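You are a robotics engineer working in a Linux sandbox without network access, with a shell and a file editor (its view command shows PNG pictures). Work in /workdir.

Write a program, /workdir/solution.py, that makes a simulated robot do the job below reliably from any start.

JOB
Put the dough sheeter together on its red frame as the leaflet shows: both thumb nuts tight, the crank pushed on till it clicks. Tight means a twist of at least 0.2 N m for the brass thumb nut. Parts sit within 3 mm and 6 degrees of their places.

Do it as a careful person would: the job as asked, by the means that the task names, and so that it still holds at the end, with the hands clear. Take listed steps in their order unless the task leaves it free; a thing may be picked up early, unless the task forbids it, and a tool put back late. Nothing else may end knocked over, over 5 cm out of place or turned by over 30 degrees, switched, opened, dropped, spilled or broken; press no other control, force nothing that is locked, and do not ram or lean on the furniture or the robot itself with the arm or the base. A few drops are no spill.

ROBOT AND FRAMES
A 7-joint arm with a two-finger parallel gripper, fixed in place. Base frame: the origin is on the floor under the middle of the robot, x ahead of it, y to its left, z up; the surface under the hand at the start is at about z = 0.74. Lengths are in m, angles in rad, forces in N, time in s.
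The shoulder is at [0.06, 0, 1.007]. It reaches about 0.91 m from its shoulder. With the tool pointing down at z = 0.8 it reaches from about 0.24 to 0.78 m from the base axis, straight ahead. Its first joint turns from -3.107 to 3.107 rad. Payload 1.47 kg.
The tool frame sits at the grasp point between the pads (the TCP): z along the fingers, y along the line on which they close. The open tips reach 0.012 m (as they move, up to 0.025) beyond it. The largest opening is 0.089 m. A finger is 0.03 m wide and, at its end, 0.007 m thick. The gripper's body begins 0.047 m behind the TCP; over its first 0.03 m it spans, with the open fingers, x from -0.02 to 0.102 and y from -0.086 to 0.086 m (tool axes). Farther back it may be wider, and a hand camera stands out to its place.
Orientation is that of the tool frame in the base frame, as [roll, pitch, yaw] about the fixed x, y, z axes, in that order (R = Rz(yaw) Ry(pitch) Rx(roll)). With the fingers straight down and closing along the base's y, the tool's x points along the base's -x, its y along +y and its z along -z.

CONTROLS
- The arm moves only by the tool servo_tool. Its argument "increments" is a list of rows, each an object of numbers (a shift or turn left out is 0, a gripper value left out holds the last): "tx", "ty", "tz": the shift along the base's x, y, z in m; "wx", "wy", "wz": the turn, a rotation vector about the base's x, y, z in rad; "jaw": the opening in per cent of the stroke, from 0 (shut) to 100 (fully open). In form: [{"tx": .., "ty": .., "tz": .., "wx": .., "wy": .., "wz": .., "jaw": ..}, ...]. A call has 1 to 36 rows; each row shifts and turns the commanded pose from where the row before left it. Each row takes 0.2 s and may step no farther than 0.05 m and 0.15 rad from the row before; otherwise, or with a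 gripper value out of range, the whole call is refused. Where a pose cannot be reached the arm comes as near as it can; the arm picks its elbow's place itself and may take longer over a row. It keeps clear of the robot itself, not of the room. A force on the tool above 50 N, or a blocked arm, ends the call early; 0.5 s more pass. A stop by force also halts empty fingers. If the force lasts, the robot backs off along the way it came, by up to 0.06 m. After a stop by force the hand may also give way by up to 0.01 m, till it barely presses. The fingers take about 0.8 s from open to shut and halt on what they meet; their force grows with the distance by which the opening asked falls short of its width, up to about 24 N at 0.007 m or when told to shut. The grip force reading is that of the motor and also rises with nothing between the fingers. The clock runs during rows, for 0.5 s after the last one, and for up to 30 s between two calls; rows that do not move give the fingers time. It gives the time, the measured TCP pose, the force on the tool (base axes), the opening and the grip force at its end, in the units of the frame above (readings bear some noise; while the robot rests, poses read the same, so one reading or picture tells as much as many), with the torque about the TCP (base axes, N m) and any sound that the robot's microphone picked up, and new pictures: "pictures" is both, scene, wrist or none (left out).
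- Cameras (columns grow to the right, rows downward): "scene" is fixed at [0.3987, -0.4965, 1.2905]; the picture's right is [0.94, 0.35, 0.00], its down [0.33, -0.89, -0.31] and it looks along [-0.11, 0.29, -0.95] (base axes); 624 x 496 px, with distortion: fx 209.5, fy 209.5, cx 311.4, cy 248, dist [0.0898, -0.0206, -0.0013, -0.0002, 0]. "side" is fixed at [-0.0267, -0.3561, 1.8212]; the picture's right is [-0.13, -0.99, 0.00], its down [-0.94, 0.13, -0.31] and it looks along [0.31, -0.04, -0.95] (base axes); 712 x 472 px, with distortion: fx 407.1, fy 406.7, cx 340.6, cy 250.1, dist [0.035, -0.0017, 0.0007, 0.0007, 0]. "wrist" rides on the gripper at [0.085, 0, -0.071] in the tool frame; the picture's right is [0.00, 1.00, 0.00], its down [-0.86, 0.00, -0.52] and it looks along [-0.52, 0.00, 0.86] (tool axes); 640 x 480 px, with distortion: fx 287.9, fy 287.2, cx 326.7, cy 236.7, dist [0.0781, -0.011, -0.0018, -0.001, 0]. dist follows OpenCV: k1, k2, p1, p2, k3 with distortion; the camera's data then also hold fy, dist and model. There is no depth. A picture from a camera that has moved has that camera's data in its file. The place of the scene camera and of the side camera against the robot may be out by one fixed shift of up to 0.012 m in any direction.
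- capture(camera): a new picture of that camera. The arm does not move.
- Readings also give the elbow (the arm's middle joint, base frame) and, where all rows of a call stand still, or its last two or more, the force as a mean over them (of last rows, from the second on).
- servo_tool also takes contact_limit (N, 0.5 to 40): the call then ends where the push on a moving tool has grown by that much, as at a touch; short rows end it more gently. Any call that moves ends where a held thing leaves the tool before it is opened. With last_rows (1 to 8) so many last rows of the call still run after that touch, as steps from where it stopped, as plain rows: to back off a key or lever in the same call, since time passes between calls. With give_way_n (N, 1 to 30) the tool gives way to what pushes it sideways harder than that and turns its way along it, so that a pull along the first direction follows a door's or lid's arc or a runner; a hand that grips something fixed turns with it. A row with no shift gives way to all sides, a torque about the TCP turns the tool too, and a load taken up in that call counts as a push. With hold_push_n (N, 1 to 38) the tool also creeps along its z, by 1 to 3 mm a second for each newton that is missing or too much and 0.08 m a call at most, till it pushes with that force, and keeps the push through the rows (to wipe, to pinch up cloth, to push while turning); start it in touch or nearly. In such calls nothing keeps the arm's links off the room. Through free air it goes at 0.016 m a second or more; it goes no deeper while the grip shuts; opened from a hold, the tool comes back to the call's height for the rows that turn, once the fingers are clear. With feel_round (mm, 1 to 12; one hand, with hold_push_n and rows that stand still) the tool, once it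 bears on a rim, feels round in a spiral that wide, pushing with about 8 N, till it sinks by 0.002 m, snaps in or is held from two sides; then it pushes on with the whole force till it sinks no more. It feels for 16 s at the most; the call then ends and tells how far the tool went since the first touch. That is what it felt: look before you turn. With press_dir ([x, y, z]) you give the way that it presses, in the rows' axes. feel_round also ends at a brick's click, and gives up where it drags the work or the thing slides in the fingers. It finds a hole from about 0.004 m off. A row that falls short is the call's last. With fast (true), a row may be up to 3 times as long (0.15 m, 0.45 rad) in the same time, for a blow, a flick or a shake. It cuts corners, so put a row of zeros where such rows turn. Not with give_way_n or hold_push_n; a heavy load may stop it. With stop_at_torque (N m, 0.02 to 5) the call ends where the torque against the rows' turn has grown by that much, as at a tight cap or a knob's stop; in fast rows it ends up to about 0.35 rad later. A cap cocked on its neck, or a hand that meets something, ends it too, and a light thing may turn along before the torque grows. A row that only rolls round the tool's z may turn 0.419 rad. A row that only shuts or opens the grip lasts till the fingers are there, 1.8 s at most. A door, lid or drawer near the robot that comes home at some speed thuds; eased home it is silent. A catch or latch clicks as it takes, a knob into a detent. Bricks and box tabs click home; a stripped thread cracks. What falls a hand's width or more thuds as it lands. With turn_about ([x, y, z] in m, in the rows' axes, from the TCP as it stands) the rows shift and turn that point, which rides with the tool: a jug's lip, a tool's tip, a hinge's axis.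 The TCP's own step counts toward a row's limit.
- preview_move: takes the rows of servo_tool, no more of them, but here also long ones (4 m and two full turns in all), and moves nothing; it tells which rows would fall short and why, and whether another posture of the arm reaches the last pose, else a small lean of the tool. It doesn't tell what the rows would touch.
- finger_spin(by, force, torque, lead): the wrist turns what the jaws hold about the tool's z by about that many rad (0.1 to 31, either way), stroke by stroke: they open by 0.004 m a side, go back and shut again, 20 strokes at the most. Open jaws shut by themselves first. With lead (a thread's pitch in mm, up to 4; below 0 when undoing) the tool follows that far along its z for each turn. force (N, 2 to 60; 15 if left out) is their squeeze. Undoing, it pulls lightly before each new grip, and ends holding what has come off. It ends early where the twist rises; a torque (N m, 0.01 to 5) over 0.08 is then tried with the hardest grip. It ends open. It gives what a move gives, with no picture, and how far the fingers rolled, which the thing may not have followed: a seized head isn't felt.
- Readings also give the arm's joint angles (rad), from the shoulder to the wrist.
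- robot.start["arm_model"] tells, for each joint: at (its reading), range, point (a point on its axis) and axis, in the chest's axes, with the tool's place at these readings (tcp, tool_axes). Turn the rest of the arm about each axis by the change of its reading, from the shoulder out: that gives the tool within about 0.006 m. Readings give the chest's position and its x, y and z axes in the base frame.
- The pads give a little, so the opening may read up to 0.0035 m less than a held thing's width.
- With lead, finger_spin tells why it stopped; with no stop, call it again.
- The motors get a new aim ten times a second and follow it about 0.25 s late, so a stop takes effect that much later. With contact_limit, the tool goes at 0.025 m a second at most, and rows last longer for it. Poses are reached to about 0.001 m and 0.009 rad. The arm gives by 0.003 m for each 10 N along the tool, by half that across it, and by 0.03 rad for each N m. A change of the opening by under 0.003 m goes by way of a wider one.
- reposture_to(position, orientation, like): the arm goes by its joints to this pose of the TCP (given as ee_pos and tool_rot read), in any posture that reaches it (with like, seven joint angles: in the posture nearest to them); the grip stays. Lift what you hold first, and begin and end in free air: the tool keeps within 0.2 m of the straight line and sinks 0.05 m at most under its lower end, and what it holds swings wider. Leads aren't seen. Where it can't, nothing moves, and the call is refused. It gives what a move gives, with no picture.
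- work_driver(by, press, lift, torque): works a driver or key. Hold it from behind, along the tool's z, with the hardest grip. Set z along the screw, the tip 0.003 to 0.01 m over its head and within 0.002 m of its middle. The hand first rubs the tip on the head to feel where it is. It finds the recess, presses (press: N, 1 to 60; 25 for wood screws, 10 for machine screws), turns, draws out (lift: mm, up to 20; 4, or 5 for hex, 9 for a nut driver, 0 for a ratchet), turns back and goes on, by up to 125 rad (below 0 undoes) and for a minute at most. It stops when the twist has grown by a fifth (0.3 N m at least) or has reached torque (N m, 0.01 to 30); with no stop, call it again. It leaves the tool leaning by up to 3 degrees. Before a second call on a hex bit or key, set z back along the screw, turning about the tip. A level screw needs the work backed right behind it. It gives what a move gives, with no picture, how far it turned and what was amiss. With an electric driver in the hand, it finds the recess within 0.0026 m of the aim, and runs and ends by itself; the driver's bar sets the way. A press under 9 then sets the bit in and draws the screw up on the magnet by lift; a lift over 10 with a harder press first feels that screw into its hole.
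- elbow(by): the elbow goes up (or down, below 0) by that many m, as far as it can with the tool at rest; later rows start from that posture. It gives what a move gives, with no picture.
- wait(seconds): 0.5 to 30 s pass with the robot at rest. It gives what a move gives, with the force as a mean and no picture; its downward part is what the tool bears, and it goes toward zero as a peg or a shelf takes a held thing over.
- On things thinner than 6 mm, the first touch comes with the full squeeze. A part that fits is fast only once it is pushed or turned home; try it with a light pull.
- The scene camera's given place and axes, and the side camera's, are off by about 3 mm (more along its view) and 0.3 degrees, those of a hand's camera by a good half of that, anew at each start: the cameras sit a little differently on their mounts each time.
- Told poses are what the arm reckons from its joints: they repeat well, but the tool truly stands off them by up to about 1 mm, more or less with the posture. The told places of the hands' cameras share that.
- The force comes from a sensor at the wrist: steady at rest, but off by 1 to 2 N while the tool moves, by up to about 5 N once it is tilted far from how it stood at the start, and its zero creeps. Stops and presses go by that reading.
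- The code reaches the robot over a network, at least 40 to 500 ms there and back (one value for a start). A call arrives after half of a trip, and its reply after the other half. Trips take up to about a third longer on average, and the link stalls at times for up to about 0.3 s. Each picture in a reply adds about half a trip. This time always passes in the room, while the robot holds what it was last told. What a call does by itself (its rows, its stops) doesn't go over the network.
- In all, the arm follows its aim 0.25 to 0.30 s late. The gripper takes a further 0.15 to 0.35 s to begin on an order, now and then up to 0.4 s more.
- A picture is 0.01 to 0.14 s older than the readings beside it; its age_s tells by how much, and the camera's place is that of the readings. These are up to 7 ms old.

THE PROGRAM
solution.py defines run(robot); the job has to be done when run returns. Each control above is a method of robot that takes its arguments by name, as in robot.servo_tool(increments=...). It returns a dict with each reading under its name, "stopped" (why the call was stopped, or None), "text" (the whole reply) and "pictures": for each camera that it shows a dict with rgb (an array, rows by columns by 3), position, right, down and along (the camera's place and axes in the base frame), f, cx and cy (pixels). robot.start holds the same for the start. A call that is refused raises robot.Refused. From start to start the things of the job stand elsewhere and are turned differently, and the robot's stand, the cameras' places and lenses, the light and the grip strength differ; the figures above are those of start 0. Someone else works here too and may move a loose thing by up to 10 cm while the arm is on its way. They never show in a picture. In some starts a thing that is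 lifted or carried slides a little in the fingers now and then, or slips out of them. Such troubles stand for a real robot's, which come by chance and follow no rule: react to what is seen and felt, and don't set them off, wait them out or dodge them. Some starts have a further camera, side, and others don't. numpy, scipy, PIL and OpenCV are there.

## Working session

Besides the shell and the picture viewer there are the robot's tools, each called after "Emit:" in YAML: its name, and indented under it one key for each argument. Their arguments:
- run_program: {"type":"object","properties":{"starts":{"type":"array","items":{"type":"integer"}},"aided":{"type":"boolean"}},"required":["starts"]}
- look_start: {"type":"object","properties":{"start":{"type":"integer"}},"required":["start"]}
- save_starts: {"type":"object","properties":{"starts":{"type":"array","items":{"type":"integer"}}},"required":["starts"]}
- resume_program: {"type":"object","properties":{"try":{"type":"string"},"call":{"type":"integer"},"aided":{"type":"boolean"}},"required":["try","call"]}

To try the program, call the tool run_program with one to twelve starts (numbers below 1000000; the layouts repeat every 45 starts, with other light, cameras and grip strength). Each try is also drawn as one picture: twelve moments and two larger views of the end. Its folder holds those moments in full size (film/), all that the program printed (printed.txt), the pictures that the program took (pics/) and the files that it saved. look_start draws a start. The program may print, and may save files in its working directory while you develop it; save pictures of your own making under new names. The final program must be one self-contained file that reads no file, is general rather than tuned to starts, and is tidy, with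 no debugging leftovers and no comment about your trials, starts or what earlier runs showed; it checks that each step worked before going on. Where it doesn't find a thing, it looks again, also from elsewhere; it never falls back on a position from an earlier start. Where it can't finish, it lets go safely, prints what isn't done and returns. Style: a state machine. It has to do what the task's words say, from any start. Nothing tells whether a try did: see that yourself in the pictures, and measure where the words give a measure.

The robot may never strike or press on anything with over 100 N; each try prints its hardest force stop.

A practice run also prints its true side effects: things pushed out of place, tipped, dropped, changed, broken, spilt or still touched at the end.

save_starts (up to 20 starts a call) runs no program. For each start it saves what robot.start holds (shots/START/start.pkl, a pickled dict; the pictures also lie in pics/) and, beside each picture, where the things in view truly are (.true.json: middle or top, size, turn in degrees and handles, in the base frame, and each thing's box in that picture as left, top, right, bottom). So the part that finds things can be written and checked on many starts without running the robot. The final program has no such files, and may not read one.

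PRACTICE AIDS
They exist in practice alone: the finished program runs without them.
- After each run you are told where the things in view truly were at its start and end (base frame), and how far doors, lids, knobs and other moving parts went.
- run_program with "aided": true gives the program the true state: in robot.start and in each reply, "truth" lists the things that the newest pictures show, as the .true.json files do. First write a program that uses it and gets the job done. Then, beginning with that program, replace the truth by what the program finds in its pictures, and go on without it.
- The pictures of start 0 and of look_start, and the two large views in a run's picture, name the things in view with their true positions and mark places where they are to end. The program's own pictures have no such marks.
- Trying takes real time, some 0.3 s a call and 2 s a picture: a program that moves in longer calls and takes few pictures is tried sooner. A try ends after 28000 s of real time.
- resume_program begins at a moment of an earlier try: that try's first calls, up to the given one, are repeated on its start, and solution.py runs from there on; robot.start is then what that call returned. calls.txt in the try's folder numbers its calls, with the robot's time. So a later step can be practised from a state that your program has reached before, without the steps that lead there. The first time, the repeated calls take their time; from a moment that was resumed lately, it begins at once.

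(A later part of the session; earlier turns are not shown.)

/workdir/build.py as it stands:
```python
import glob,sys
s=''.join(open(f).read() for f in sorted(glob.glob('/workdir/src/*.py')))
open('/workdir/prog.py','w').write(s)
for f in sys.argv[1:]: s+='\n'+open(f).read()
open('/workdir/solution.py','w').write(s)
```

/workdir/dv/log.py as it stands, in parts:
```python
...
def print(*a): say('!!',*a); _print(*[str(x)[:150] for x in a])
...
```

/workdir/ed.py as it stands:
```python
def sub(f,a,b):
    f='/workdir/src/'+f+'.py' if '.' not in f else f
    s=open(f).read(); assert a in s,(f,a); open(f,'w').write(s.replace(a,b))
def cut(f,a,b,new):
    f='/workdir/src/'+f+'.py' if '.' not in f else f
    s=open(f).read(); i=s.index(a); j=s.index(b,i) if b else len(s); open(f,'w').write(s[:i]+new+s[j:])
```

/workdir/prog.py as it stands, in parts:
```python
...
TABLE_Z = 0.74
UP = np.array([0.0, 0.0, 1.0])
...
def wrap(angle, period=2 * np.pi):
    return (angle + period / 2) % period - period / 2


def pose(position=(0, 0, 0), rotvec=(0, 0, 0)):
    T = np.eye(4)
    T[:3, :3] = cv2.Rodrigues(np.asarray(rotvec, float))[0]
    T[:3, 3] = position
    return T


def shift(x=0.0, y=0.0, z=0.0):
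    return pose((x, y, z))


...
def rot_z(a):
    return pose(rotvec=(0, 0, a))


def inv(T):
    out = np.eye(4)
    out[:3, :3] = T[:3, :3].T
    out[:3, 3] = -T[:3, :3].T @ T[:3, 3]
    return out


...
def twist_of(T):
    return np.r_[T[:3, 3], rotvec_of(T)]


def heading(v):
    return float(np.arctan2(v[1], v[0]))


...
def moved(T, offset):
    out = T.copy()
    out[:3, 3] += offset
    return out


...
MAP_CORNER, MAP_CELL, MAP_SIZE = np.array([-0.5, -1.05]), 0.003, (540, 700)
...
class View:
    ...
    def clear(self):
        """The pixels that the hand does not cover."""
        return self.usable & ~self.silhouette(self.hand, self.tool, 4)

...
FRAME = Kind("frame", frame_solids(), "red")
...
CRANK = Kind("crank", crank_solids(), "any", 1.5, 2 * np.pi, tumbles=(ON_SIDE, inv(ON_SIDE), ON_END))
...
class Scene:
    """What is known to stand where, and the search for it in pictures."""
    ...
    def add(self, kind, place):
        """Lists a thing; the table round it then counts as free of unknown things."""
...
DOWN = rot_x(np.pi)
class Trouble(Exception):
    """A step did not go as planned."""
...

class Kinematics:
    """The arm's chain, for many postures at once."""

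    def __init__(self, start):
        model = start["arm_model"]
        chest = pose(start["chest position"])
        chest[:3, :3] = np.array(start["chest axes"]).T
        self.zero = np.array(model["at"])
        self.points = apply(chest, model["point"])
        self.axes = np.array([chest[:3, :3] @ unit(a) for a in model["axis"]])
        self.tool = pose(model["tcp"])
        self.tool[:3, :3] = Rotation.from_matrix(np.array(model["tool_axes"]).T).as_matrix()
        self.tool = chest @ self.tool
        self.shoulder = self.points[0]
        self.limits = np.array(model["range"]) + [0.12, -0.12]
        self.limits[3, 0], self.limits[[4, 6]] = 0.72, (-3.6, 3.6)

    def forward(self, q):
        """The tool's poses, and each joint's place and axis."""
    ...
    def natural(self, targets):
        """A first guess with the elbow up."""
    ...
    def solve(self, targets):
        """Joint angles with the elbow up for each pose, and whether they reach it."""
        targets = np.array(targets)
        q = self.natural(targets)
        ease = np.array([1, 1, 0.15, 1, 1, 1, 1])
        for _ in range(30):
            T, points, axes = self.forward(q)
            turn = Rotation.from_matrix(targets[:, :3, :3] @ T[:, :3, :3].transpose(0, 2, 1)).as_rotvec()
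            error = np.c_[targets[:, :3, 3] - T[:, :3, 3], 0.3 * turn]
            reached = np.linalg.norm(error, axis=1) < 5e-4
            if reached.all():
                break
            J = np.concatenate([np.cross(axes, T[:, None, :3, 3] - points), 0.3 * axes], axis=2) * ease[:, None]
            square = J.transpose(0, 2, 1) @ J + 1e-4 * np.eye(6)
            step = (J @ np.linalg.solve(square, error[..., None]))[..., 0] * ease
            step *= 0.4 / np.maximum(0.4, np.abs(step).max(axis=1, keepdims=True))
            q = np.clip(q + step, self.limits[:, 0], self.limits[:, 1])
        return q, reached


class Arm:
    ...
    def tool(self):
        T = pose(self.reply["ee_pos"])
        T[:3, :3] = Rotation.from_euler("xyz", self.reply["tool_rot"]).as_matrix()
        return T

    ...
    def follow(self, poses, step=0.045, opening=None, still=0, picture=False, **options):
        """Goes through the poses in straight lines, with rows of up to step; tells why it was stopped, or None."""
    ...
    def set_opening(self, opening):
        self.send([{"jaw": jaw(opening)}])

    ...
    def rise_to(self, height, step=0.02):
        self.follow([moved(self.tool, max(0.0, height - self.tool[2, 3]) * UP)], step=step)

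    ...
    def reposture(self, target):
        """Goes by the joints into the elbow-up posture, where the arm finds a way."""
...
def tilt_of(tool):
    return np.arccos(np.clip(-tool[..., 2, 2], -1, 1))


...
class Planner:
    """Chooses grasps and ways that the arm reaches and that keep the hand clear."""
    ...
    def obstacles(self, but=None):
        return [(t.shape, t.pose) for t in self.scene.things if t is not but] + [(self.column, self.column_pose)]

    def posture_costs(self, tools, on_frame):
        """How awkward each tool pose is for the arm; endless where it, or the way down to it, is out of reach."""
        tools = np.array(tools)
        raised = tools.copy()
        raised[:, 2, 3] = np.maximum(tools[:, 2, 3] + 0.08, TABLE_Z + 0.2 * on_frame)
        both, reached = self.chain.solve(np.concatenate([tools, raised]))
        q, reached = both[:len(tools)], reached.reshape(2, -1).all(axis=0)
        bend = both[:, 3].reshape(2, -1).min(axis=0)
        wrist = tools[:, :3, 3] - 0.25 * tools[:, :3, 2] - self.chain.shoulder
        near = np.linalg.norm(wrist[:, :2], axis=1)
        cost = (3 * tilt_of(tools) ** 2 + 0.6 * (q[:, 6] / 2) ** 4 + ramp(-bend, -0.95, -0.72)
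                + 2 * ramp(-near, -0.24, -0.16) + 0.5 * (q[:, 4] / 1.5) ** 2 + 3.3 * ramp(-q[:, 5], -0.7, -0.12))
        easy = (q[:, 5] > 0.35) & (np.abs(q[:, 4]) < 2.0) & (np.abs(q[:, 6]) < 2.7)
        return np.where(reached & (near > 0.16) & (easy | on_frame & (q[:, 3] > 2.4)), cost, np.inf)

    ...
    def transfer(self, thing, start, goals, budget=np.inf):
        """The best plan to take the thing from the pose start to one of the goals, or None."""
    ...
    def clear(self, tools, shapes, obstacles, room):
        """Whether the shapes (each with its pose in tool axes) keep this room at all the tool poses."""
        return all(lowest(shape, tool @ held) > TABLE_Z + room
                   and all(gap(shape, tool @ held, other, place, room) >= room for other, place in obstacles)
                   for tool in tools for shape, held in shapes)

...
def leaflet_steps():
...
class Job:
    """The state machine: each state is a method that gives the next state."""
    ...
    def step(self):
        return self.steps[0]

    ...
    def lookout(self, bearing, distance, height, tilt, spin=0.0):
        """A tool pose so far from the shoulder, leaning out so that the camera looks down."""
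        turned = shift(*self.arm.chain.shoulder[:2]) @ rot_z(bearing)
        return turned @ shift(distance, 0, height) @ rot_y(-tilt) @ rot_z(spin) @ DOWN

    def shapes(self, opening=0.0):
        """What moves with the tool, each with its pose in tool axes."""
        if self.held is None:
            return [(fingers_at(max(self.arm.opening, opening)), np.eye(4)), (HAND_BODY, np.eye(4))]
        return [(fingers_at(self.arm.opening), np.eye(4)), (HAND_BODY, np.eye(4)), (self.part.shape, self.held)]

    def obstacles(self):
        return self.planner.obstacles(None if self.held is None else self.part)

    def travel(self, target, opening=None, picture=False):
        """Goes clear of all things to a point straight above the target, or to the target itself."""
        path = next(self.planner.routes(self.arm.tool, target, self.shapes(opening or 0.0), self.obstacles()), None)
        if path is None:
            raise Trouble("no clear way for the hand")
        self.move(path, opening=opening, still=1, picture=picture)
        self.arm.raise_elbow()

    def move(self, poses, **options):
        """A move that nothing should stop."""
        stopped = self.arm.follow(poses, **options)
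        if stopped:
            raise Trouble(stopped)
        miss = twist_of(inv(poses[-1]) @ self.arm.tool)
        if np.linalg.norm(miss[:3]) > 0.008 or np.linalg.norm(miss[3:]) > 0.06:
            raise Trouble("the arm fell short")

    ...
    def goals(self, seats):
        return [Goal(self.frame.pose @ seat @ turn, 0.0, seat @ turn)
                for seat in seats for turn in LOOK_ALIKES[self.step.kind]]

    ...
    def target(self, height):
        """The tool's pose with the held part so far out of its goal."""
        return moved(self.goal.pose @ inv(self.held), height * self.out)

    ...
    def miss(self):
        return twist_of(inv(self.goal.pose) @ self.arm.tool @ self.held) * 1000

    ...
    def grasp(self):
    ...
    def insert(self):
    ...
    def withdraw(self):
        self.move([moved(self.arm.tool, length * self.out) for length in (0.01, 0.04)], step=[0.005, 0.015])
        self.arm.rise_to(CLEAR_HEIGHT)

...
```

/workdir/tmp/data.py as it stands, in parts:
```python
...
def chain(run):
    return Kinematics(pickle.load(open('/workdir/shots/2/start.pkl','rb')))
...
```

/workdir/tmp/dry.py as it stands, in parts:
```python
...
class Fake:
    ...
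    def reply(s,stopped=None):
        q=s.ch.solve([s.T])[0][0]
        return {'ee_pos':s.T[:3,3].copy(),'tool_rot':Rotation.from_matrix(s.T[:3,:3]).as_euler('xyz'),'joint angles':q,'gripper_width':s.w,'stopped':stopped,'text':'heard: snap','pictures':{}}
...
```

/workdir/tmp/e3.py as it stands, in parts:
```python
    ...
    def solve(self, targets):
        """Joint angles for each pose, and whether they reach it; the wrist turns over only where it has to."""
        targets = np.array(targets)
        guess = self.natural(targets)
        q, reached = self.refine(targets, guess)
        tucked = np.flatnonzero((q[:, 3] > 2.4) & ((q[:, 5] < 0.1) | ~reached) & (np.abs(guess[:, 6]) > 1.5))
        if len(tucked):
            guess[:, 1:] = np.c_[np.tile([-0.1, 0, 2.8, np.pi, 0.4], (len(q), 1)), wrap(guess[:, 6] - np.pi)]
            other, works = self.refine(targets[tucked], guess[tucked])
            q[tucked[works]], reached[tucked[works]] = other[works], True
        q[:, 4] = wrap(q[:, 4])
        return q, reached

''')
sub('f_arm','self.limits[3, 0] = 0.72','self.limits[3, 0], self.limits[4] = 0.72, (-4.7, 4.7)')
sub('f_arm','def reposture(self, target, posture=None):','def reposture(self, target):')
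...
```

```bash
cd /workdir; cat runs/022*/log.txt | head -60; cat src/e_scene.py
```

```text
0.6 0 tilt30 cam-0.5 [False] [ 1.5   0.05  0.06  2.52 -3.   -0.06 -0.06] -> [ 1.47  0.04  0.09  2.52 -3.08 -0.05 -0.08] None in [-0.42 -0.8  -0.23  0.69 -0.4  -1.56] None F[-0.4  1.4  0.4] up [ 2.36 -2.84 -0.51 -0.33] None home 0.001
0.6 0 tilt40 cam-0.6 [False] [ 1.58 -0.04 -0.01  2.68 -3.    0.2  -0.  ] -> [ 2.36 -0.06 -0.81  2.69 -3.06  0.21 -0.13] None in [ 1.03  0.5   0.45  5.65 -1.86  2.46] None F[-0.2  1.   1.5] up [ 2.89 -1.62  1.06 -2.16] None home 0.001
0.6 0 tilt50 cam-0.8 [False] [ 1.57 -0.07 -0.    2.83 -3.    0.49 -0.  ] -> [ 2.63 -0.17 -1.14  2.84 -3.06  0.5  -0.23] None in [-0.44  1.1  -0.1   2.05 -0.34  2.06] None F[-0.2  1.   1.7] up [ 3.   -1.92  0.96 -2.08] None home 0.000
0.6 0 tilt30 cam0.5 [ True] [ 1.57 -0.01  0.    2.97  0.   -0.35 -0.  ] -> [ 1.5  -0.01  0.08  2.98  0.02 -0.36 -0.01] None in [-0.11 -0.4   0.28  8.19 -1.61 -2.77] None F[-0.1  1.2  0.5] up [2.88 0.   0.35 0.  ] None home 0.000
0.6 0 tilt40 cam0.6 [ True] [ 1.57  0.18  0.    3.04  0.   -0.77 -0.  ] -> [ 1.51  0.17  0.06  3.04  0.01 -0.75 -0.01] None in [-0.    0.2   0.01 -1.53  4.87 -2.44] None F[-0.4  0.9  1.1] up [ 3.03 -0.15  0.07  0.1 ] None home 0.000
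0.6 0 tilt50 cam0.8 [ True] [ 1.57  0.46  0.    3.03  0.   -1.22 -0.  ] -> [ 1.53  0.47  0.04  3.03  0.01 -1.23 -0.02] None in [ 0.    0.1   0.01  3.05  0.33 -2.06] None F[-0.1  1.   1.6] up [ 3.15 -0.22 -0.29  0.17] None home 0.001
0.555 -5 tilt30 cam-0.5 [ True] [ 1.49 -0.11 -0.    2.72 -2.54  0.   -0.6 ] -> [ 1.44 -0.11  0.05  2.72 -2.57 -0.01 -0.57] None in [-0.71 -0.22  0.52  0.06  0.6  -0.92] None F[0.4 1.  0.9] up [ 2.56 -2.37 -0.67 -0.72] None home 0.000
0.555 -5 tilt40 cam-0.6 [ True] [ 1.6  -0.18 -0.    2.84 -2.81  0.23 -0.23] -> [ 1.55 -0.18  0.05  2.84 -2.83  0.23 -0.2 ] None in [ 0.05  0.48 -0.16  4.91 -1.87 -0.81] None F[-0.1  1.1  1.3] up [ 2.67 -2.69 -0.37 -0.37] None home 0.001
0.555 -5 tilt50 cam-0.8 [ True] [ 1.66 -0.21 -0.    2.98 -2.86  0.51 -0.13] -> [ 1.62 -0.21  0.05  2.98 -2.87  0.51 -0.11] None in [ 0.03  0.39 -0.03  1.43 -1.34  2.53] None F[-0.4  1.   1.2] up [ 2.82 -2.71 -0.17 -0.34] None home 0.001
0.555 -5 tilt30 cam0.5 [ True] [ 1.85 -0.1   0.    3.09  0.5  -0.39 -0.14] -> [ 1.77 -0.1   0.07  3.1   0.47 -0.38 -0.12] None in [ 0.77  0.12  0.21  1.14  0.4  -1.27] None F[-0.1  1.2  0.5] up [ 2.97  0.65  0.58 -0.28] None home 0.001
0.555 -5 tilt40 cam0.6 [False] [ 1.82  0.14 -0.    3.15  0.28 -0.85  0.07] -> [ 1.75  0.13  0.06  3.16  0.28 -0.84  0.06] None in [ 0.82 -0.81  1.09 -5.86  1.86  2.71] None F[0.4 1.1 1.2] up [ 3.16  0.34 -0.84  0.01] None home 0.001
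0.555 -5 tilt50 cam0.8 [ True] [ 1.83  0.52 -0.    3.13  0.26 -1.36  0.17] REFUSED it found no way there; nothing moved
0.538 -10 tilt30 cam-0.5 [ True] [ 1.5  -0.19 -0.    2.84 -2.15  0.06 -0.9 ] -> [ 1.51 -0.19 -0.02  2.85 -2.14  0.07 -0.92] None in [-0.88 -0.04  0.27  0.24 -1.4   3.18] None F[-0.4  0.9  0.6] up [ 2.99 -0.68  0.67 -2.34] None home 0.000
0.538 -10 tilt40 cam-0.6 [ True] [ 1.65 -0.24 -0.01  2.92 -2.5   0.27 -0.43] -> [ 1.59 -0.24  0.07  2.91 -2.51  0.27 -0.41] None in [-0.18  0.05  0.55 -3.24  5.12  2.83] None F[0.2 1.1 0.9] up [ 2.78 -2.2  -0.58 -0.73] None home 0.000
0.538 -10 tilt50 cam-0.8 [ True] [ 1.78 -0.26 -0.01  3.03 -2.56  0.55 -0.26] -> [ 1.71 -0.26  0.08  3.03 -2.57  0.54 -0.23] None in [-0.16 -0.57  0.35 -1.85 -1.34 -0.21] None F[-0.4  1.2  1.7] up [ 2.94 -2.15 -0.33 -0.77] None home 0.001
0.538 -10 tilt30 cam0.5 [ True] [ 2.1  -0.09  0.01  3.07  0.95 -0.41 -0.26] REFUSED it found no way there; nothing moved
0.538 -10 tilt40 cam0.6 [False] [ 2.09  0.13 -0.    3.15  0.59 -0.83  0.14] REFUSED it found no way there; nothing moved
0.538 -10 tilt50 cam0.8 [ True] [ 2.12  0.51 -0.    3.15  0.55 -1.29  0.34] REFUSED it found no way there; nothing moved
0.5 0 tilt30 cam-0.5 [False] [ 1.61 -0.27 -0.1   2.86 -3.   -0.03 -0.17] -> [ 1.63 -0.28 -0.15  2.87 -2.97 -0.03 -0.27] None in [ 0.04  0.3   1.36  2.19 -0.41 -2.42] None F[0.2 0.8 0.7] up [ 2.66 -2.77 -0.62 -0.48] None home 0.001
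0.5 0 tilt40 cam-0.6 [False] [ 1.61 -0.39 -0.07  3.02 -3.    0.19 -0.06] -> [ 1.71 -0.4  -0.23  3.02 -3.05  0.19 -0.21] None in [ 0.55  1.1   0.2  -0.2   2.13 -2.15] None F[0.  1.2 1.4] up [ 3.02 -3.02  0.16 -0.23] None home 0.000
0.5 0 tilt50 cam-0.8 [False] [ 1.58 -0.46 -0.01  3.15 -3.    0.44 -0.01] REFUSED it found no way there; nothing moved
0.5 0 tilt30 cam0.5 [False] [ 1.57 -0.55  0.    3.15  0.   -0.19 -0.  ] REFUSED it found no way there; nothing moved
0.5 0 tilt40 cam0.6 [False] [ 1.57 -0.07  0.    3.15  0.   -0.88 -0.  ] REFUSED it found no way there; nothing moved
0.5 0 tilt50 cam0.8 [False] [ 1.57  0.77  0.    3.15  0.   -1.54  0.  ] REFUSED it found no way there; nothing moved
0.5 -15 tilt30 cam-0.5 [ True] [ 1.58 -0.36 -0.    3.02 -1.79  0.14 -1.11] -> [ 1.54 -0.36  0.04  3.02 -1.8   0.12 -1.1 ] None in [-0.21 -0.04  0.35  1.11  1.6   4.68] None F[0.2 1.1 0.8] up [ 3.03 -0.72  0.9  -2.1 ] None home 0.000
0.5 -15 tilt40 cam-0.6 [ True] [ 1.76 -0.39 -0.01  3.06 -2.13  0.33 -0.64] -> [ 1.71 -0.39  0.04  3.06 -2.15  0.31 -0.62] None in [ 0.03 -0.19 -0.53  0.57 -1.87 -1.22] None F[-0.3  0.9  1.3] up [ 3.16 -1.53 -0.04 -1.24] None home 0.000
0.5 -15 tilt50 cam-0.8 [ True] [ 1.96 -0.38 -0.01  3.14 -2.19  0.61 -0.4 ] -> [ 1.92 -0.37  0.04  3.14 -2.2   0.59 -0.38] None in [-0.37  0.35 -0.8   1.78 -0.34  2.83] None F[-0.7  1.2  1.7] up [ 3.16 -2.06  0.36 -0.55] None home 0.270
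0.5 -15 tilt30 cam0.5 [ True] [ 2.37 -0.1   0.01  3.07  1.37 -0.46 -0.33] REFUSED it found no way there; nothing moved
0.5 -15 tilt40 cam0.6 [False] [ 2.47  0.12  0.    3.15  0.99 -0.78  0.22] REFUSED it found no way there; nothing moved
0.5 -15 tilt50 cam0.8 [False] [ 2.55  0.49 -0.    3.15  0.93 -1.13  0.56] REFUSED it found no way there; nothing moved


# ---------------------------------------------------------------- the things on the table

STRAIGHT, ACROSS, HALF_TURN = np.eye(4), rot_z(np.pi / 2), rot_z(np.pi)
UPSIDE_DOWN, ON_SIDE, ON_END = rot_x(np.pi), rot_x(np.pi / 2), rot_y(np.pi / 2)
NOTCH_OVER = shift(z=0.02) @ UPSIDE_DOWN


class Kind:
    """What a sort of thing looks like, and how it lies: as laid out (usual), or after a fall (tumbled)."""

    def __init__(self, name, solids, tint, spacing=2.0, period=np.pi, turns=(STRAIGHT,), tumbles=(), raised=0.0):
        self.name, self.shape, self.tint, self.period = name, Shape(solids, spacing), tint, period
        self.usual = [shift(z=raised) @ self.lying(turn) for turn in turns]
        self.tumbled = [self.lying(turn) for turn in (*turns, *tumbles)]

    def lying(self, turn):
        """The pose, so turned, that lies on the table with its middle over the origin."""
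        corners = apply(turn, self.shape.corners)
        low, high = corners.min(axis=0), corners.max(axis=0)
        return shift(*(-(low + high)[:2] / 2), TABLE_Z - low[2]) @ turn

    def span_of_yaws(self, lying):
        """How far the thing, lying so, can be turned before it looks the same again."""
        return max(0.0, self.period - 0.01) if abs(lying[2, 2]) > 0.99 else 2 * np.pi


FRAME = Kind("frame", frame_solids(), "red")
LEAFLET = Kind("leaflet", leaflet_solids(), "any", 5, 2 * np.pi)
REST = Kind("roller rest", rest_solids(), "brown")
TIN = Kind("tin", [rod(2, (0, 0), [(0, 90), (110, 90)], 48)], "green", 5, 0.0)
TRAY = Kind("crumb tray", tray_solids(), "yellow", tumbles=(UPSIDE_DOWN, ON_SIDE, ON_END))
WHITE = Kind("white block", block_solids(20, False), "any", 1, turns=(STRAIGHT, UPSIDE_DOWN), tumbles=(ON_SIDE, ON_END))
BLUE = Kind("blue block", block_solids(31.5, True), "blue", 1, tumbles=(ON_SIDE, ON_END))
DRIVE = Kind("long drive roller", roller_solids(True), "any", period=2 * np.pi, raised=0.0077)
IDLER = Kind("short roller", roller_solids(False), "any", raised=0.0077)
FEED = Kind("feed table", table_solids(), "any", tumbles=(UPSIDE_DOWN, ON_SIDE, ON_END))
BRIDGE = Kind("top bridge", bridge_solids(), "red", tumbles=(UPSIDE_DOWN, rot_x(2.4)))
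NUT = Kind("thumb nut", nut_solids(), "yellow", 1, 0.0, tumbles=(UPSIDE_DOWN, ON_SIDE))
CRANK = Kind("crank", crank_solids(), "any", 1.5, 2 * np.pi, tumbles=(ON_SIDE, inv(ON_SIDE), ON_END))
DRIVE_END = Shape([rod(0, (0, 0), [(90, 5), (99.6, 5)], 24), roller_solids(True)[-1]], 1)


class Thing:
    """A thing's pose in the base frame and, once it is fitted, its seat on the frame."""

    def __init__(self, kind, place):
        self.kind, self.shape, self.pose = kind, kind.shape, place
        self.seat = None

    @property
    def middle(self):
        return apply(self.pose, self.shape.middle)


class Scene:
    """What is known to stand where, and the search for it in pictures."""

    def __init__(self, views):
        self.things, self.log = [], []
        self.chroma = np.median(np.vstack([v.chroma[(blur(v.steepness, 3) < 4) & v.clear][::20] for v in views]), axis=0)
        self.top, self.bare = np.zeros((2, *MAP_SIZE[::-1]), np.uint8)
        self.map_table(views)

    def merged(self, views, images, z):
        """The mean of the views' images on the table's map."""
        seen = sum(view.from_above(view.clear, z) for view in views)
        return sum(view.from_above(image, z) for view, image in zip(views, images)) / np.maximum(seen, 1)

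    def map_table(self, views):
        """Adds the wide stretches of bare surface to the known table top."""
        bare = self.merged(views, [view.tint("bare", self.chroma) for view in views], TABLE_Z) > 0.6
        bare = cv2.morphologyEx(bare.astype(np.uint8), cv2.MORPH_OPEN, disc(5))
        _, labels, stats, _ = cv2.connectedComponentsWithStats(bare, connectivity=4)
        wide = np.isin(labels, 1 + np.flatnonzero(stats[1:, 4] * MAP_CELL ** 2 > 0.04))
        self.bare[wide] = 1
        if wide.any():
            cv2.fillConvexPoly(self.top, cv2.convexHull(cv2.findNonZero(self.top | wide)), 1)

    def mark_taken(self, spot):
        cv2.circle(self.bare, ((spot[:2] - MAP_CORNER) / MAP_CELL).astype(int).tolist(), 15, 0, -1)

    def blockers(self, thing=None, middle=None):
        """The other things near enough to hide some of this one."""
        middle = thing.middle if middle is None else middle
        return [(t.shape, t.pose) for t in self.things
                if t is not thing and np.linalg.norm(t.middle - middle) < t.shape.radius + 0.18]

    def seeds(self, kind, views, level, most):
        """Spots where the kind's colour gathers and no known thing accounts for it."""
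        images = []
        for view in views:
            image = view.tint(kind.tint, self.chroma)
            for thing in self.things:
                mask = view.silhouette(thing.shape, thing.pose, 4)
                if thing.kind.tint not in ("any", kind.tint):
                    mask &= cv2.dilate(view.tint(thing.kind.tint, self.chroma), disc(2)) + view.dark > 0.2
                    mask |= view.silhouette(thing.shape, thing.pose, 4) & ~view.silhouette(thing.shape, thing.pose)
                image[mask] = 0
            images.append(image)
        width = np.sort(kind.shape.high - kind.shape.low)[1:].mean() / 3.5
        cue = self.merged(views, images, level)
        top = cv2.dilate(self.top, disc(1 if kind.tint == "any" else 10))
        cue = (blur(cue * top, width / MAP_CELL) - 0.8 * blur(cue, 2.5 * width / MAP_CELL)) * top
        rows, columns = np.nonzero((cue == cv2.dilate(cue, disc(3))) & (cue > 0.08))
        order = np.argsort(-cue[rows, columns])[:most]
        return MAP_CORNER + np.c_[columns[order], rows[order]] * MAP_CELL

    def rating(self, kind, T, views, blockers):
        """How well the pictures bear out such a thing at T: about 0 by chance, up to 0.9."""
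        total, shown = 0.0, 0.3
        for view in views:
            edges, share, _ = view.support(kind.shape, T, blockers)
            pixels = view.pixels(apply(T, kind.shape.inner))
            pixels = pixels[view.at(view.clear, pixels)]
            colour = view.at(view.tint(kind.tint, self.chroma), pixels).mean() - 0.5 if len(pixels) else 0.0
            total, shown = total + share * (edges + 0.4 * colour), shown + share
        return total / shown

    def match(self, kind, spot, views, lyings, span=None, yaws=None):
        """The best (rating, pose) for a further thing of this kind round a spot of the table."""
        shape, middle = kind.shape, np.r_[spot[:2], TABLE_Z + 0.02]
        views = [view for view in views if view.covers(middle, shape.radius)]
        views = sorted(views, key=lambda view: np.linalg.norm(view.pixels(middle) - view.centre))[:3]
        step = float(np.clip(shape.radius / 25, 0.0015, 0.006))
        given = yaws is not None
        if not given:
            yaws = np.linspace(0, 2 * np.pi, 2 * round(np.pi * shape.radius / step / 1.7), endpoint=False)
        tints = [view.tint(kind.tint, self.chroma) for view in views]
        blockers = self.blockers(middle=middle)
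        results = [(-np.inf, -1.0, np.eye(4))]
        for lying in lyings:
            grid = grid_of(span or 0.005 + 0.4 * shape.radius, step)
            for other, place in blockers:
                centres = grid + apply(shift(*spot[:2]) @ lying, shape.middle)
                grid = grid[other.depth(apply(inv(place), centres)) < 0]
            if not views or len(grid) == 0:
                continue
            starts = [shift(*spot[:2]) @ rot_z(yaw) @ lying for yaw in yaws if yaw <= kind.span_of_yaws(lying) or given]
            for _, T in scan(shape, starts, views, grid, step, tints)[:3]:
                reach = max(2.0, step * views[0].focal[0] / np.linalg.norm(views[0].eye - middle))
                T = fit(shape, T, views, level_freedom(T), blockers, (reach, reach, 2, 1.5, 1.5))
                supports = [view.support(shape, T, blockers) for view in views]
                results.append((sum(s.rating * s.amount for s in supports), self.rating(kind, T, views, blockers), T))
        top = max(rating for _, rating, _ in results)
        return max((item for item in results if item[1] > top - 0.15), key=first)[1:]

    def search(self, kind, count, views, least):
        """Adds up to count further things of this kind, and gives them."""
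        lyings = kind.usual
        level = apply(lyings[0], kind.shape.inner)[:, 2].mean()
        found, tried, spare, reach = [], {}, 3, 0.4
        while len(found) < count:
            for spot in self.seeds(kind, views, level, count + spare):
                if all(np.linalg.norm(spot - other) > 0.006 for other in tried):
                    tried[tuple(spot)] = self.match(kind, spot, views, lyings, 0.005 + reach * kind.shape.radius)
            good = {spot: rating for spot, (rating, T) in tried.items() if rating > least and self.has_room(kind, T)}
            if spare < 10 and max(good.values(), default=0) < 0.4:
                spare, reach, tried = 10, 0.8, {spot: tried[spot] for spot in good}
            elif good:
                self.log.append((kind, sorted(good.values())[::-1]))
                found.append(self.add(kind, tried.pop(max(good, key=good.get))[1]))
            else:
                break
        return found

    def has_room(self, kind, T):
        """Whether such a thing at T would stand clear of the known ones."""
        return not any(gap(kind.shape, T, thing.shape, thing.pose) < -0.005 or thing.kind is kind
                       and np.linalg.norm(apply(T, kind.shape.middle) - thing.middle) < 0.015 for thing in self.things)

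    def levels(self, spot):
        """The heights over the table of the surfaces at a spot on which something could lie."""
        heights = np.arange(0.0005, 0.17, 0.001)
        points = np.c_[np.tile(spot[:2], (len(heights), 1)), TABLE_Z + heights]
        solid = np.any([t.shape.depth(apply(inv(t.pose), points)) > -0.0005 for t in self.things], axis=0)
        return [heights[n] - 0.0005 for n in range(len(heights) - 15)
                if (n == 0 or solid[n - 1]) and not solid[n:n + 15].any()]

    def search_fallen(self, kind, views, near):
        """The best (rating, pose) for a thing that lies anyhow, on the table or on other things."""
        def tries(spots):
            for spot in spots:
                lyings = [shift(z=level) @ lying for level in self.levels(spot) for lying in kind.tumbled]
                T = self.match(kind, spot, views, lyings)[1]
                blockers = self.blockers(middle=apply(T, kind.shape.middle))
                loose = fit(kind.shape, T, views, spread(0.005, 0.2), blockers, (5, 4, 3, 3, 2, 2, 1.5, 1.5))
                for place, doubt in ((T, 0.0), (loose, 0.04)):
                    if self.has_room(kind, place) and lowest(kind.shape, place) > TABLE_Z - 0.003:
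                        yield self.rating(kind, place, views, blockers) - doubt, place

        level = TABLE_Z + min(kind.shape.high - kind.shape.low) / 2
        spots = np.vstack([self.seeds(kind, views, level + lift, 5) for lift in (0.0, 0.012)])
        spots = [spot for n, spot in enumerate(spots) if all(np.linalg.norm(spot - other) > 0.008 for other in spots[:n])]
        best = max(tries(spots), key=first, default=(0.0, None))
        if best[0] < 0.35 and near is not None:
            spots = near[:2] + grid_of(0.09, 0.008 + 0.55 * kind.shape.radius)[:, :2]
            best = max([best, *tries(spots)], key=first)
        return best

    def add(self, kind, place):
        """Lists a thing; the table round it then counts as free of unknown things."""
        self.things.append(Thing(kind, place))
        cells = cv2.convexHull(((apply(place, kind.shape.corners)[:, :2] - MAP_CORNER) / MAP_CELL).astype(np.int32))
        cv2.fillConvexPoly(self.bare, cells, 1)
        cv2.polylines(self.bare, [cells], True, 1, round((0.04 + min(kind.shape.high[2], 0.06)) / MAP_CELL))
        self.bare &= self.top
        return self.things[-1]

    def loose(self, kind):
        return [thing for thing in self.things if thing.kind is kind and thing.seat is None]

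    def find_parts(self, views):
        """Adds what is still unknown of the things laid out; tells whether all parts are known."""
        counts = {TIN: 1, BRIDGE: 1, TRAY: 1, BLUE: 2, NUT: 2, DRIVE: 1, IDLER: 1, REST: 1, FEED: 2, CRANK: 1, WHITE: 4}
        for kind, count in counts.items():
            if kind is DRIVE:
                self.find_rollers([roller for roller in (DRIVE, IDLER) if not self.loose(roller)], views)
            elif kind is not IDLER:
                self.search(kind, count - len(self.loose(kind)), views, least=0.15 if kind in (TIN, REST) else 0.3)
        return all(len(self.loose(kind)) >= count for kind, count in counts.items() if kind not in (TIN, REST))

    def find_leaflet(self, views, beyond):
        """The leaflet stands somewhere beyond this point, seen from the robot."""
        results = []
        for bearing in heading(beyond) + np.radians([-30, -15, 0, 15, 30]):
            spot = beyond[:2] + 0.25 * np.array([np.cos(bearing), np.sin(bearing)])
            results.append(self.match(LEAFLET, spot, views, LEAFLET.usual, 0.12,
                                      bearing + np.radians(np.arange(-7, 8, 1.75))))
        rating, T = max(results, key=first)
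        self.log.append((LEAFLET, [rating]))
        if rating > 0.3:
            self.add(LEAFLET, T)

    def long_end(self, roller, views):
        """The better (rating, pose) for the drive roller's long end at one end of this roller."""
        options = []
        for T in (roller.pose, roller.pose @ HALF_TURN):
            marks = np.array([view.support(DRIVE_END, T, [(IDLER.shape, T)] + self.blockers(roller)) for view in views])
            options.append((marks[:, 0] @ marks[:, 1] / (marks[:, 1].sum() + 0.3), T))
        return max(options, key=first)

    def find_rollers(self, wanted, views):
        """Finds rollers by their bodies, then tells the long one by its end."""
        rollers = self.search(IDLER, len(wanted), views, least=0.2)
        if DRIVE in wanted and rollers:
            rating, T, roller = max(((*self.long_end(roller, views), roller) for roller in rollers), key=first)
            self.log.append((DRIVE, [rating]))
            if rating > 0 or len(rollers) == len(wanted):
                self.things.remove(roller)
                self.add(DRIVE, T)
```

```bash
cd /workdir; cat > tmp/e1.py <<'EOF'
import sys; sys.path.insert(0,'/workdir')
from ed import *
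sub('f_arm',"self.limits[3, 0], self.limits[[4, 6]] = 0.72, (-3.6, 3.6)","self.limits[3, 0], self.limits[4] = 0.72, (-4.7, 4.7)")
sub('f_arm','''        """Joint angles with the elbow up for each pose, and whether they reach it."""
        targets = np.array(targets)
        q = self.natural(targets)
''','''        """Joint angles for each pose, and whether they reach it; the wrist turns over only where it has to."""
        targets = np.array(targets)
        guess = self.natural(targets)
        q, reached = self.refine(targets, guess)
        tucked = np.flatnonzero((q[:, 3] > 2.4) & ((q[:, 5] < 0.1) | ~reached) & (np.abs(guess[:, 6]) > 1.5))
        if len(tucked):
            guess[:, 1:] = np.c_[np.tile([-0.1, 0, 2.8, np.pi, 0.4], (len(q), 1)), wrap(guess[:, 6] - np.pi)]
            other, works = self.refine(targets[tucked], guess[tucked])
            q[tucked[works]], reached[tucked[works]] = other[works], True
        q[:, 4] = wrap(q[:, 4])
        return q, reached

    def refine(self, targets, q):
''')
sub('f_arm','''class Kinematics:''','''def is_easy(q):
    """Whether the wrist is well away from its limits and from lying straight."""
    return (q[..., 5] > 0.35) & (np.abs(q[..., 4]) < 2.0) & (np.abs(q[..., 6]) < 2.7)


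class Kinematics:''')
sub('g_plan','''        easy = (q[:, 5] > 0.35) & (np.abs(q[:, 4]) < 2.0) & (np.abs(q[:, 6]) < 2.7)
        return np.where(reached & (near > 0.16) & (easy | on_frame & (q[:, 3] > 2.4)), cost, np.inf)''','''        return np.where(reached & (near > 0.16) & (is_easy(q) | on_frame & (q[:, 3] > 2.4)), cost, np.inf)''')
sub('h_job','''    def move(self, poses, **options):''','''    def swing_in(self, target):
        """Folds the arm beside the frame, where it has room, then swings it in to a pose close to the robot."""
        arm, planner, axis = self.arm, self.planner, shift(*self.arm.chain.shoulder[:2])
        for room, turn in itertools.product((0.04, 0.02), (0.7, -0.7, 1.0, -1.0, 1.3, -1.3)):
            arc = [axis @ rot_z(angle) @ inv(axis) @ moved(target, 0.04 * UP) for angle in np.linspace(turn, 0, 12)]
            above = self.lookout(heading(arc[0][:3, 3] - arm.chain.shoulder), 0.42, 1.07, 0.0)
            fold = arm.chain.forward(np.linspace(*arm.chain.solve([above, arc[0]]), 16))[0]
            if (planner.clear(fold, self.shapes(), self.obstacles()[:-1], room)
                    and planner.clear(arc, self.shapes(), self.obstacles(), 0.007)):
                self.travel(above)
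                arm.reposture(arc[0])
                self.note("swing", turn, room, arm.joints, twist_of(inv(arc[0]) @ arm.tool) * 1000)
                if np.linalg.norm((arm.tool - arc[0])[:3, 3]) < 0.02:
                    return self.move(arc + [target], step=0.02, still=1, picture=True)
        raise Trouble("the arm finds no way to fold")

    def move(self, poses, **options):''')
EOF
python3 tmp/e1.py
cat > dv/tuck.py <<'EOF'

def run(robot):
    np.set_printoptions(precision=2,suppress=True,linewidth=200)
    out=open('log.txt','w'); notes=[]; Job.note=lambda self,*a:notes.append(' '.join(map(str,a)))
    job=Job(robot); arm=job.arm; B=shift(0.06,0,TABLE_Z)@rot_z(np.pi/2)
    arm.rise_to(1.1); arm.set_opening(0.022); home=B@shift(0.42,0,0.33)@DOWN; arm.reposture(home)
    B=B@rot_z(0.6)
    for r,yaw in CASES:
        sc=job.scene=Scene.__new__(Scene); sc.things=[]; sc.top=np.ones(MAP_SIZE[::-1],np.uint8); sc.bare=sc.top.copy()
        job.steps=leaflet_steps(); f=job.frame=sc.add(FRAME,B@shift(r)@rot_z(np.pi+np.radians(yaw))); P=job.planner=Planner(arm.chain,sc)
        for s in job.steps[:-1]:
            for seat in s.seats: sc.add(s.kind,f.pose@seat).seat=seat
        job.steps=job.steps[-1:]
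        job.part=sc.add(CRANK,shift(0.06)@rot_z(np.pi/2-0.1)@shift(0.47)@rot_z(np.pi/2)@CRANK.usual[0])
        plan=job.plan=P.transfer(job.part,job.part.pose,job.goals(job.step.seats))
        s=f'{r} {yaw} '
        if not plan: print(s,'no plan',file=out,flush=True); continue
        q=arm.chain.solve([plan.place.tool])[0][0]
        s+=f'{np.degrees(tilt_of(plan.pick.tool)):.0f}/{np.degrees(tilt_of(plan.place.tool)):.0f} {plan.cost:.1f} want {q} easy {is_easy(q)}'
        def rep(n):
            t=''.join('\n     '+x for x in notes); notes.clear()
            return t+f'\n   {n} {arm.joints} F{np.array(arm.reply["wrist_force"])} t{arm.reply["t"]}'
        try:
            job.held=None; job.travel(moved(plan.pick.tool,0.06*UP)); job.held=inv(plan.grasp.pose); job.place=plan.place
            tg=job.target(job.step.entry+0.025)
            (job.travel if is_easy(q) else job.swing_in)(tg); s+=rep('travel')
            job.move([job.target(job.step.entry+0.005)],step=0.005,still=1,contact_limit=8); s+=rep('align')+f' {job.miss()[3:]}' 
            st=arm.follow([job.target(0)],step=0.001,contact_limit=5,give_way_n=8); s+=f' in {job.miss()} {st}'
            job.held=None; job.withdraw(); s+=rep('out')+f' z{arm.tool[2,3]:.2f}'
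        except Exception as e: s+=rep('FAIL')+f' {e!r} '+' '.join(l for l in arm.reply['text'].split('\n') if 'reach' in l)[:300]
        arm.rise_to(1.1); arm.reposture(home); s+=f' home {np.linalg.norm((arm.tool-home)[:3,3]):.3f}'
        print(s,file=out,flush=True)
CASES=[(0.45,20),(0.52,-15),(0.6,-4),(0.43,0),(0.43,10),(0.45,-10),(0.47,0),(0.48,-9),(0.47,-20),(0.5,-5),(0.53,0),(0.57,3),(0.44,35),(0.5,-35)]
EOF
python3 build.py dv/tuck.py
```

```text
(no output)
```

Emit:
run_program:
  starts: [7]

```text
start 7: the program ran to its end; ended at 173 s after 51 calls; force stops 0; side effects: none; picture: runs/028_start7/film.png
truly, at the start (base frame, m): sheeter frame middle [0.538, -0.022, 0.81], turned -12.0 degrees; crumb tray middle [0.345, -0.19, 0.749], turned 89.0 degrees; long drive roller middle [0.522, 0.223, 0.763], turned 4.0 degrees; short roller middle [0.593, 0.238, 0.763], turned 4.0 degrees; white bearing block middle [0.294, -0.066, 0.75], turned 146.0 degrees; white bearing block middle [0.426, -0.349, 0.75], turned -112.0 degrees; blue gap block middle [0.345, -0.456, 0.756], turned -57.0 degrees; feed table middle [0.344, 0.083, 0.781], turned -67.0 degrees; white bearing block middle [0.361, -0.1, 0.75], turned -110.0 degrees; white bearing block middle [0.351, -0.387, 0.75], turned -59.0 degrees; blue gap block middle [0.414, -0.2, 0.756], turned 70.0 degrees; feed table middle [0.345, 0.314, 0.781], turned -62.0 degrees; top bridge middle [0.554, -0.307, 0.755], turned 49.0 degrees; brass thumb nut middle [0.592, -0.531, 0.748], turned 137.0 degrees; brass thumb nut middle [0.298, -0.37, 0.748], turned -164.0 degrees; crank middle [0.329, -0.319, 0.771], turned -165.0 degrees
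truly, at the end (base frame, m): sheeter frame middle [0.538, -0.022, 0.81], turned -12.0 degrees; crumb tray middle [0.345, -0.19, 0.749], turned 89.0 degrees; long drive roller middle [0.522, 0.223, 0.763], turned 4.0 degrees; short roller middle [0.593, 0.238, 0.763], turned 4.0 degrees; white bearing block middle [0.294, -0.066, 0.75], turned 146.0 degrees; white bearing block middle [0.426, -0.349, 0.75], turned -112.0 degrees; blue gap block middle [0.345, -0.456, 0.756], turned -57.0 degrees; feed table middle [0.344, 0.083, 0.781], turned -67.0 degrees; white bearing block middle [0.361, -0.1, 0.75], turned -110.0 degrees; white bearing block middle [0.351, -0.387, 0.75], turned -59.0 degrees; blue gap block middle [0.414, -0.2, 0.756], turned 70.0 degrees; feed table middle [0.345, 0.314, 0.781], turned -62.0 degrees; top bridge middle [0.554, -0.307, 0.755], turned 49.0 degrees; brass thumb nut middle [0.592, -0.531, 0.748], turned 137.0 degrees; brass thumb nut middle [0.298, -0.37, 0.748], turned -164.0 degrees; crank middle [0.329, -0.319, 0.771], turned -165.0 degrees
```

```bash
cd /workdir; cat runs/028_start7/log.txt
```

```text
0.45 20 50/40 9.2 want [ 1.98 -0.2  -0.01  2.9   2.04  0.38  0.63] easy False
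   FAIL [ 1.18  0.39 -0.1   1.99  0.85  1.32 -2.43] F[-1.1  0.   0.9] t10.5 ValueError('operands could not be broadcast together with shapes (2,) (2,7) ')  home 0.000
0.52 -15 40/50 7.9 want [ 2.36 -0.    0.01  2.76 -2.44  0.55 -0.32] easy False
   FAIL [ 1.28  0.3  -0.13  2.05  0.77  1.18 -2.33] F[-0.3 -0.2  0.7] t20.7 ValueError('operands could not be broadcast together with shapes (2,) (2,7) ')  home 0.000
0.6 -4 30/60 7.5 want [ 2.28  0.67 -0.    2.72  0.16 -1.29  0.05] easy False
   FAIL [ 1.35  0.23 -0.11  2.1   0.63  1.04  0.95] F[-0.2  0.   0.1] t31.0 ValueError('operands could not be broadcast together with shapes (2,) (2,7) ')  home 0.001
0.43 0 60/30 13.9 want [ 2.17 -0.18 -0.    2.78  3.14 -0.02  0.  ] easy False
   FAIL [ 1.09  0.49 -0.07  1.93  0.94  1.47 -2.51] F[-1.1 -0.5  1.2] t40.8 ValueError('operands could not be broadcast together with shapes (2,) (2,7) ')  home 0.000
0.43 10 60/30 11.9 want [ 2.29 -0.23 -0.03  2.88  2.22  0.04  0.85] easy False
   FAIL [ 1.07  0.49 -0.05  1.93  0.93  1.45 -2.5 ] F[-0.8 -0.3  1.4] t51.7 ValueError('operands could not be broadcast together with shapes (2,) (2,7) ')  home 0.000
0.45 -10 60/30 11.4 want [ 2.06 -0.16  0.02  2.81 -2.2   0.05 -0.86] easy False
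   FAIL [ 1.07  0.49 -0.05  1.93  0.93  1.46 -2.5 ] F[-0.8  0.1  0.9] t62.7 ValueError('operands could not be broadcast together with shapes (2,) (2,7) ')  home 0.001
0.47 0 60/30 12.2 want [ 2.17 -0.06 -0.    2.64  3.14 -0.03  0.  ] easy False
   FAIL [ 1.08  0.49 -0.06  1.93  0.93  1.46 -2.51] F[-0.8 -0.3  1.1] t73.4 ValueError('operands could not be broadcast together with shapes (2,) (2,7) ')  home 0.000
0.48 -9 50/40 10.7 want [ 2.17 -0.12  0.04  2.79 -2.61  0.25 -0.36] easy False
   FAIL [ 1.18  0.39 -0.1   2.    0.86  1.32 -2.44] F[-0.4 -0.4  0.7] t84.2 ValueError('operands could not be broadcast together with shapes (2,) (2,7) ')  home 0.000
0.47 -20 50/40 8.8 want [ 2.34 -0.13  0.01  2.83 -2.06  0.38 -0.63] easy False
   FAIL [ 1.18  0.39 -0.1   1.98  0.85  1.33 -2.43] F[-0.9  0.1  0.8] t94.8 ValueError('operands could not be broadcast together with shapes (2,) (2,7) ')  home 0.000
0.5 -5 40/50 9.8 want [ 2.24 -0.08 -0.    2.85 -2.9   0.5  -0.12] easy False
   FAIL [ 1.27  0.3  -0.12  2.05  0.76  1.18 -2.33] F[-0.4  0.1  0.5] t105.0 ValueError('operands could not be broadcast together with shapes (2,) (2,7) ')  home 0.001
0.53 0 40/50 9.6 want [ 2.17 -0.   -0.    2.75  3.14  0.48 -0.  ] easy False
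   FAIL [ 1.27  0.3  -0.12  2.05  0.76  1.18 -2.33] F[-0.2  0.6  0.7] t115.3 ValueError('operands could not be broadcast together with shapes (2,) (2,7) ')  home 0.000
0.57 3 30/60 8.1 want [ 2.1   0.68 -0.02  2.8  -0.13 -1.39 -0.04] easy False
   FAIL [ 1.33  0.23 -0.11  2.1   0.63  1.05  0.95] F[-0.1  0.2  0.1] t125.5 ValueError('operands could not be broadcast together with shapes (2,) (2,7) ')  home 0.001
0.44 35 40/50 5.8 want [ 1.56 -0.04  0.    2.83  1.61  0.8   0.47] easy True
   travel [ 1.43 -0.21 -0.04  2.89  1.35  0.87  0.61] F[-0.5  0.5  1.2] t141.2
   align [ 1.48 -0.05  0.    2.85  1.53  0.83  0.46] F[-0.4  0.5  1. ] t143.7 [-2.71 -0.66  1.03] in [ 0.12 -1.13  0.22 -2.71 -0.66  1.03] None
   out [ 1.35 -0.62 -0.02  2.88  1.04  1.06  1.06] F[-0.9  0.3  1.2] t152.3 z0.93 home 0.001
0.5 -35 40/50 5.9 want [ 2.66  0.09 -0.01  2.66 -1.69  0.75 -0.51] easy True
   FAIL [-0.02  0.32  2.27  2.44 -0.68  1.19 -1.32] F[ 0.4  0.3 -0.2] t166.5 Trouble('the arm fell short') out of reach, approached as far as the arm can: row 15 (row 15: the arm would meet the robot's body; short by 0.008 m and 0.07 rad) home 0.001
```

```bash
cd /workdir; python3 - <<'EOF'
from ed import *
sub('h_job',"np.linspace(*arm.chain.solve([above, arc[0]]), 16)","np.linspace(*arm.chain.solve([above, arc[0]])[0], 16)")
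sub('/workdir/dv/tuck.py',"job.travel if is_easy(q) else","job.travel if q[3]<2.4 else")
EOF
python3 build.py dv/tuck.py
```

```text
(no output)
```

Emit:
run_program:
  starts: [7]

```text
start 7: the program ran to its end; ended at 243 s after 68 calls; force stops 0; side effects: none; picture: runs/029_start7/film.png
truly, at the start (base frame, m): sheeter frame middle [0.538, -0.022, 0.81], turned -12.0 degrees; crumb tray middle [0.345, -0.19, 0.749], turned 89.0 degrees; long drive roller middle [0.522, 0.223, 0.763], turned 4.0 degrees; short roller middle [0.593, 0.238, 0.763], turned 4.0 degrees; white bearing block middle [0.294, -0.066, 0.75], turned 146.0 degrees; white bearing block middle [0.426, -0.349, 0.75], turned -112.0 degrees; blue gap block middle [0.345, -0.456, 0.756], turned -57.0 degrees; feed table middle [0.344, 0.083, 0.781], turned -67.0 degrees; white bearing block middle [0.361, -0.1, 0.75], turned -110.0 degrees; white bearing block middle [0.351, -0.387, 0.75], turned -59.0 degrees; blue gap block middle [0.414, -0.2, 0.756], turned 70.0 degrees; feed table middle [0.345, 0.314, 0.781], turned -62.0 degrees; top bridge middle [0.554, -0.307, 0.755], turned 49.0 degrees; brass thumb nut middle [0.592, -0.531, 0.748], turned 137.0 degrees; brass thumb nut middle [0.298, -0.37, 0.748], turned -164.0 degrees; crank middle [0.329, -0.319, 0.771], turned -165.0 degrees
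truly, at the end (base frame, m): sheeter frame middle [0.538, -0.022, 0.81], turned -12.0 degrees; crumb tray middle [0.345, -0.19, 0.749], turned 89.0 degrees; long drive roller middle [0.522, 0.223, 0.763], turned 4.0 degrees; short roller middle [0.593, 0.238, 0.763], turned 4.0 degrees; white bearing block middle [0.294, -0.066, 0.75], turned 146.0 degrees; white bearing block middle [0.426, -0.349, 0.75], turned -112.0 degrees; blue gap block middle [0.345, -0.456, 0.756], turned -57.0 degrees; feed table middle [0.344, 0.083, 0.781], turned -67.0 degrees; white bearing block middle [0.361, -0.1, 0.75], turned -110.0 degrees; white bearing block middle [0.351, -0.387, 0.75], turned -59.0 degrees; blue gap block middle [0.414, -0.2, 0.756], turned 70.0 degrees; feed table middle [0.345, 0.314, 0.781], turned -62.0 degrees; top bridge middle [0.554, -0.307, 0.755], turned 49.0 degrees; brass thumb nut middle [0.592, -0.531, 0.748], turned 137.0 degrees; brass thumb nut middle [0.298, -0.37, 0.748], turned -164.0 degrees; crank middle [0.329, -0.319, 0.771], turned -165.0 degrees
```

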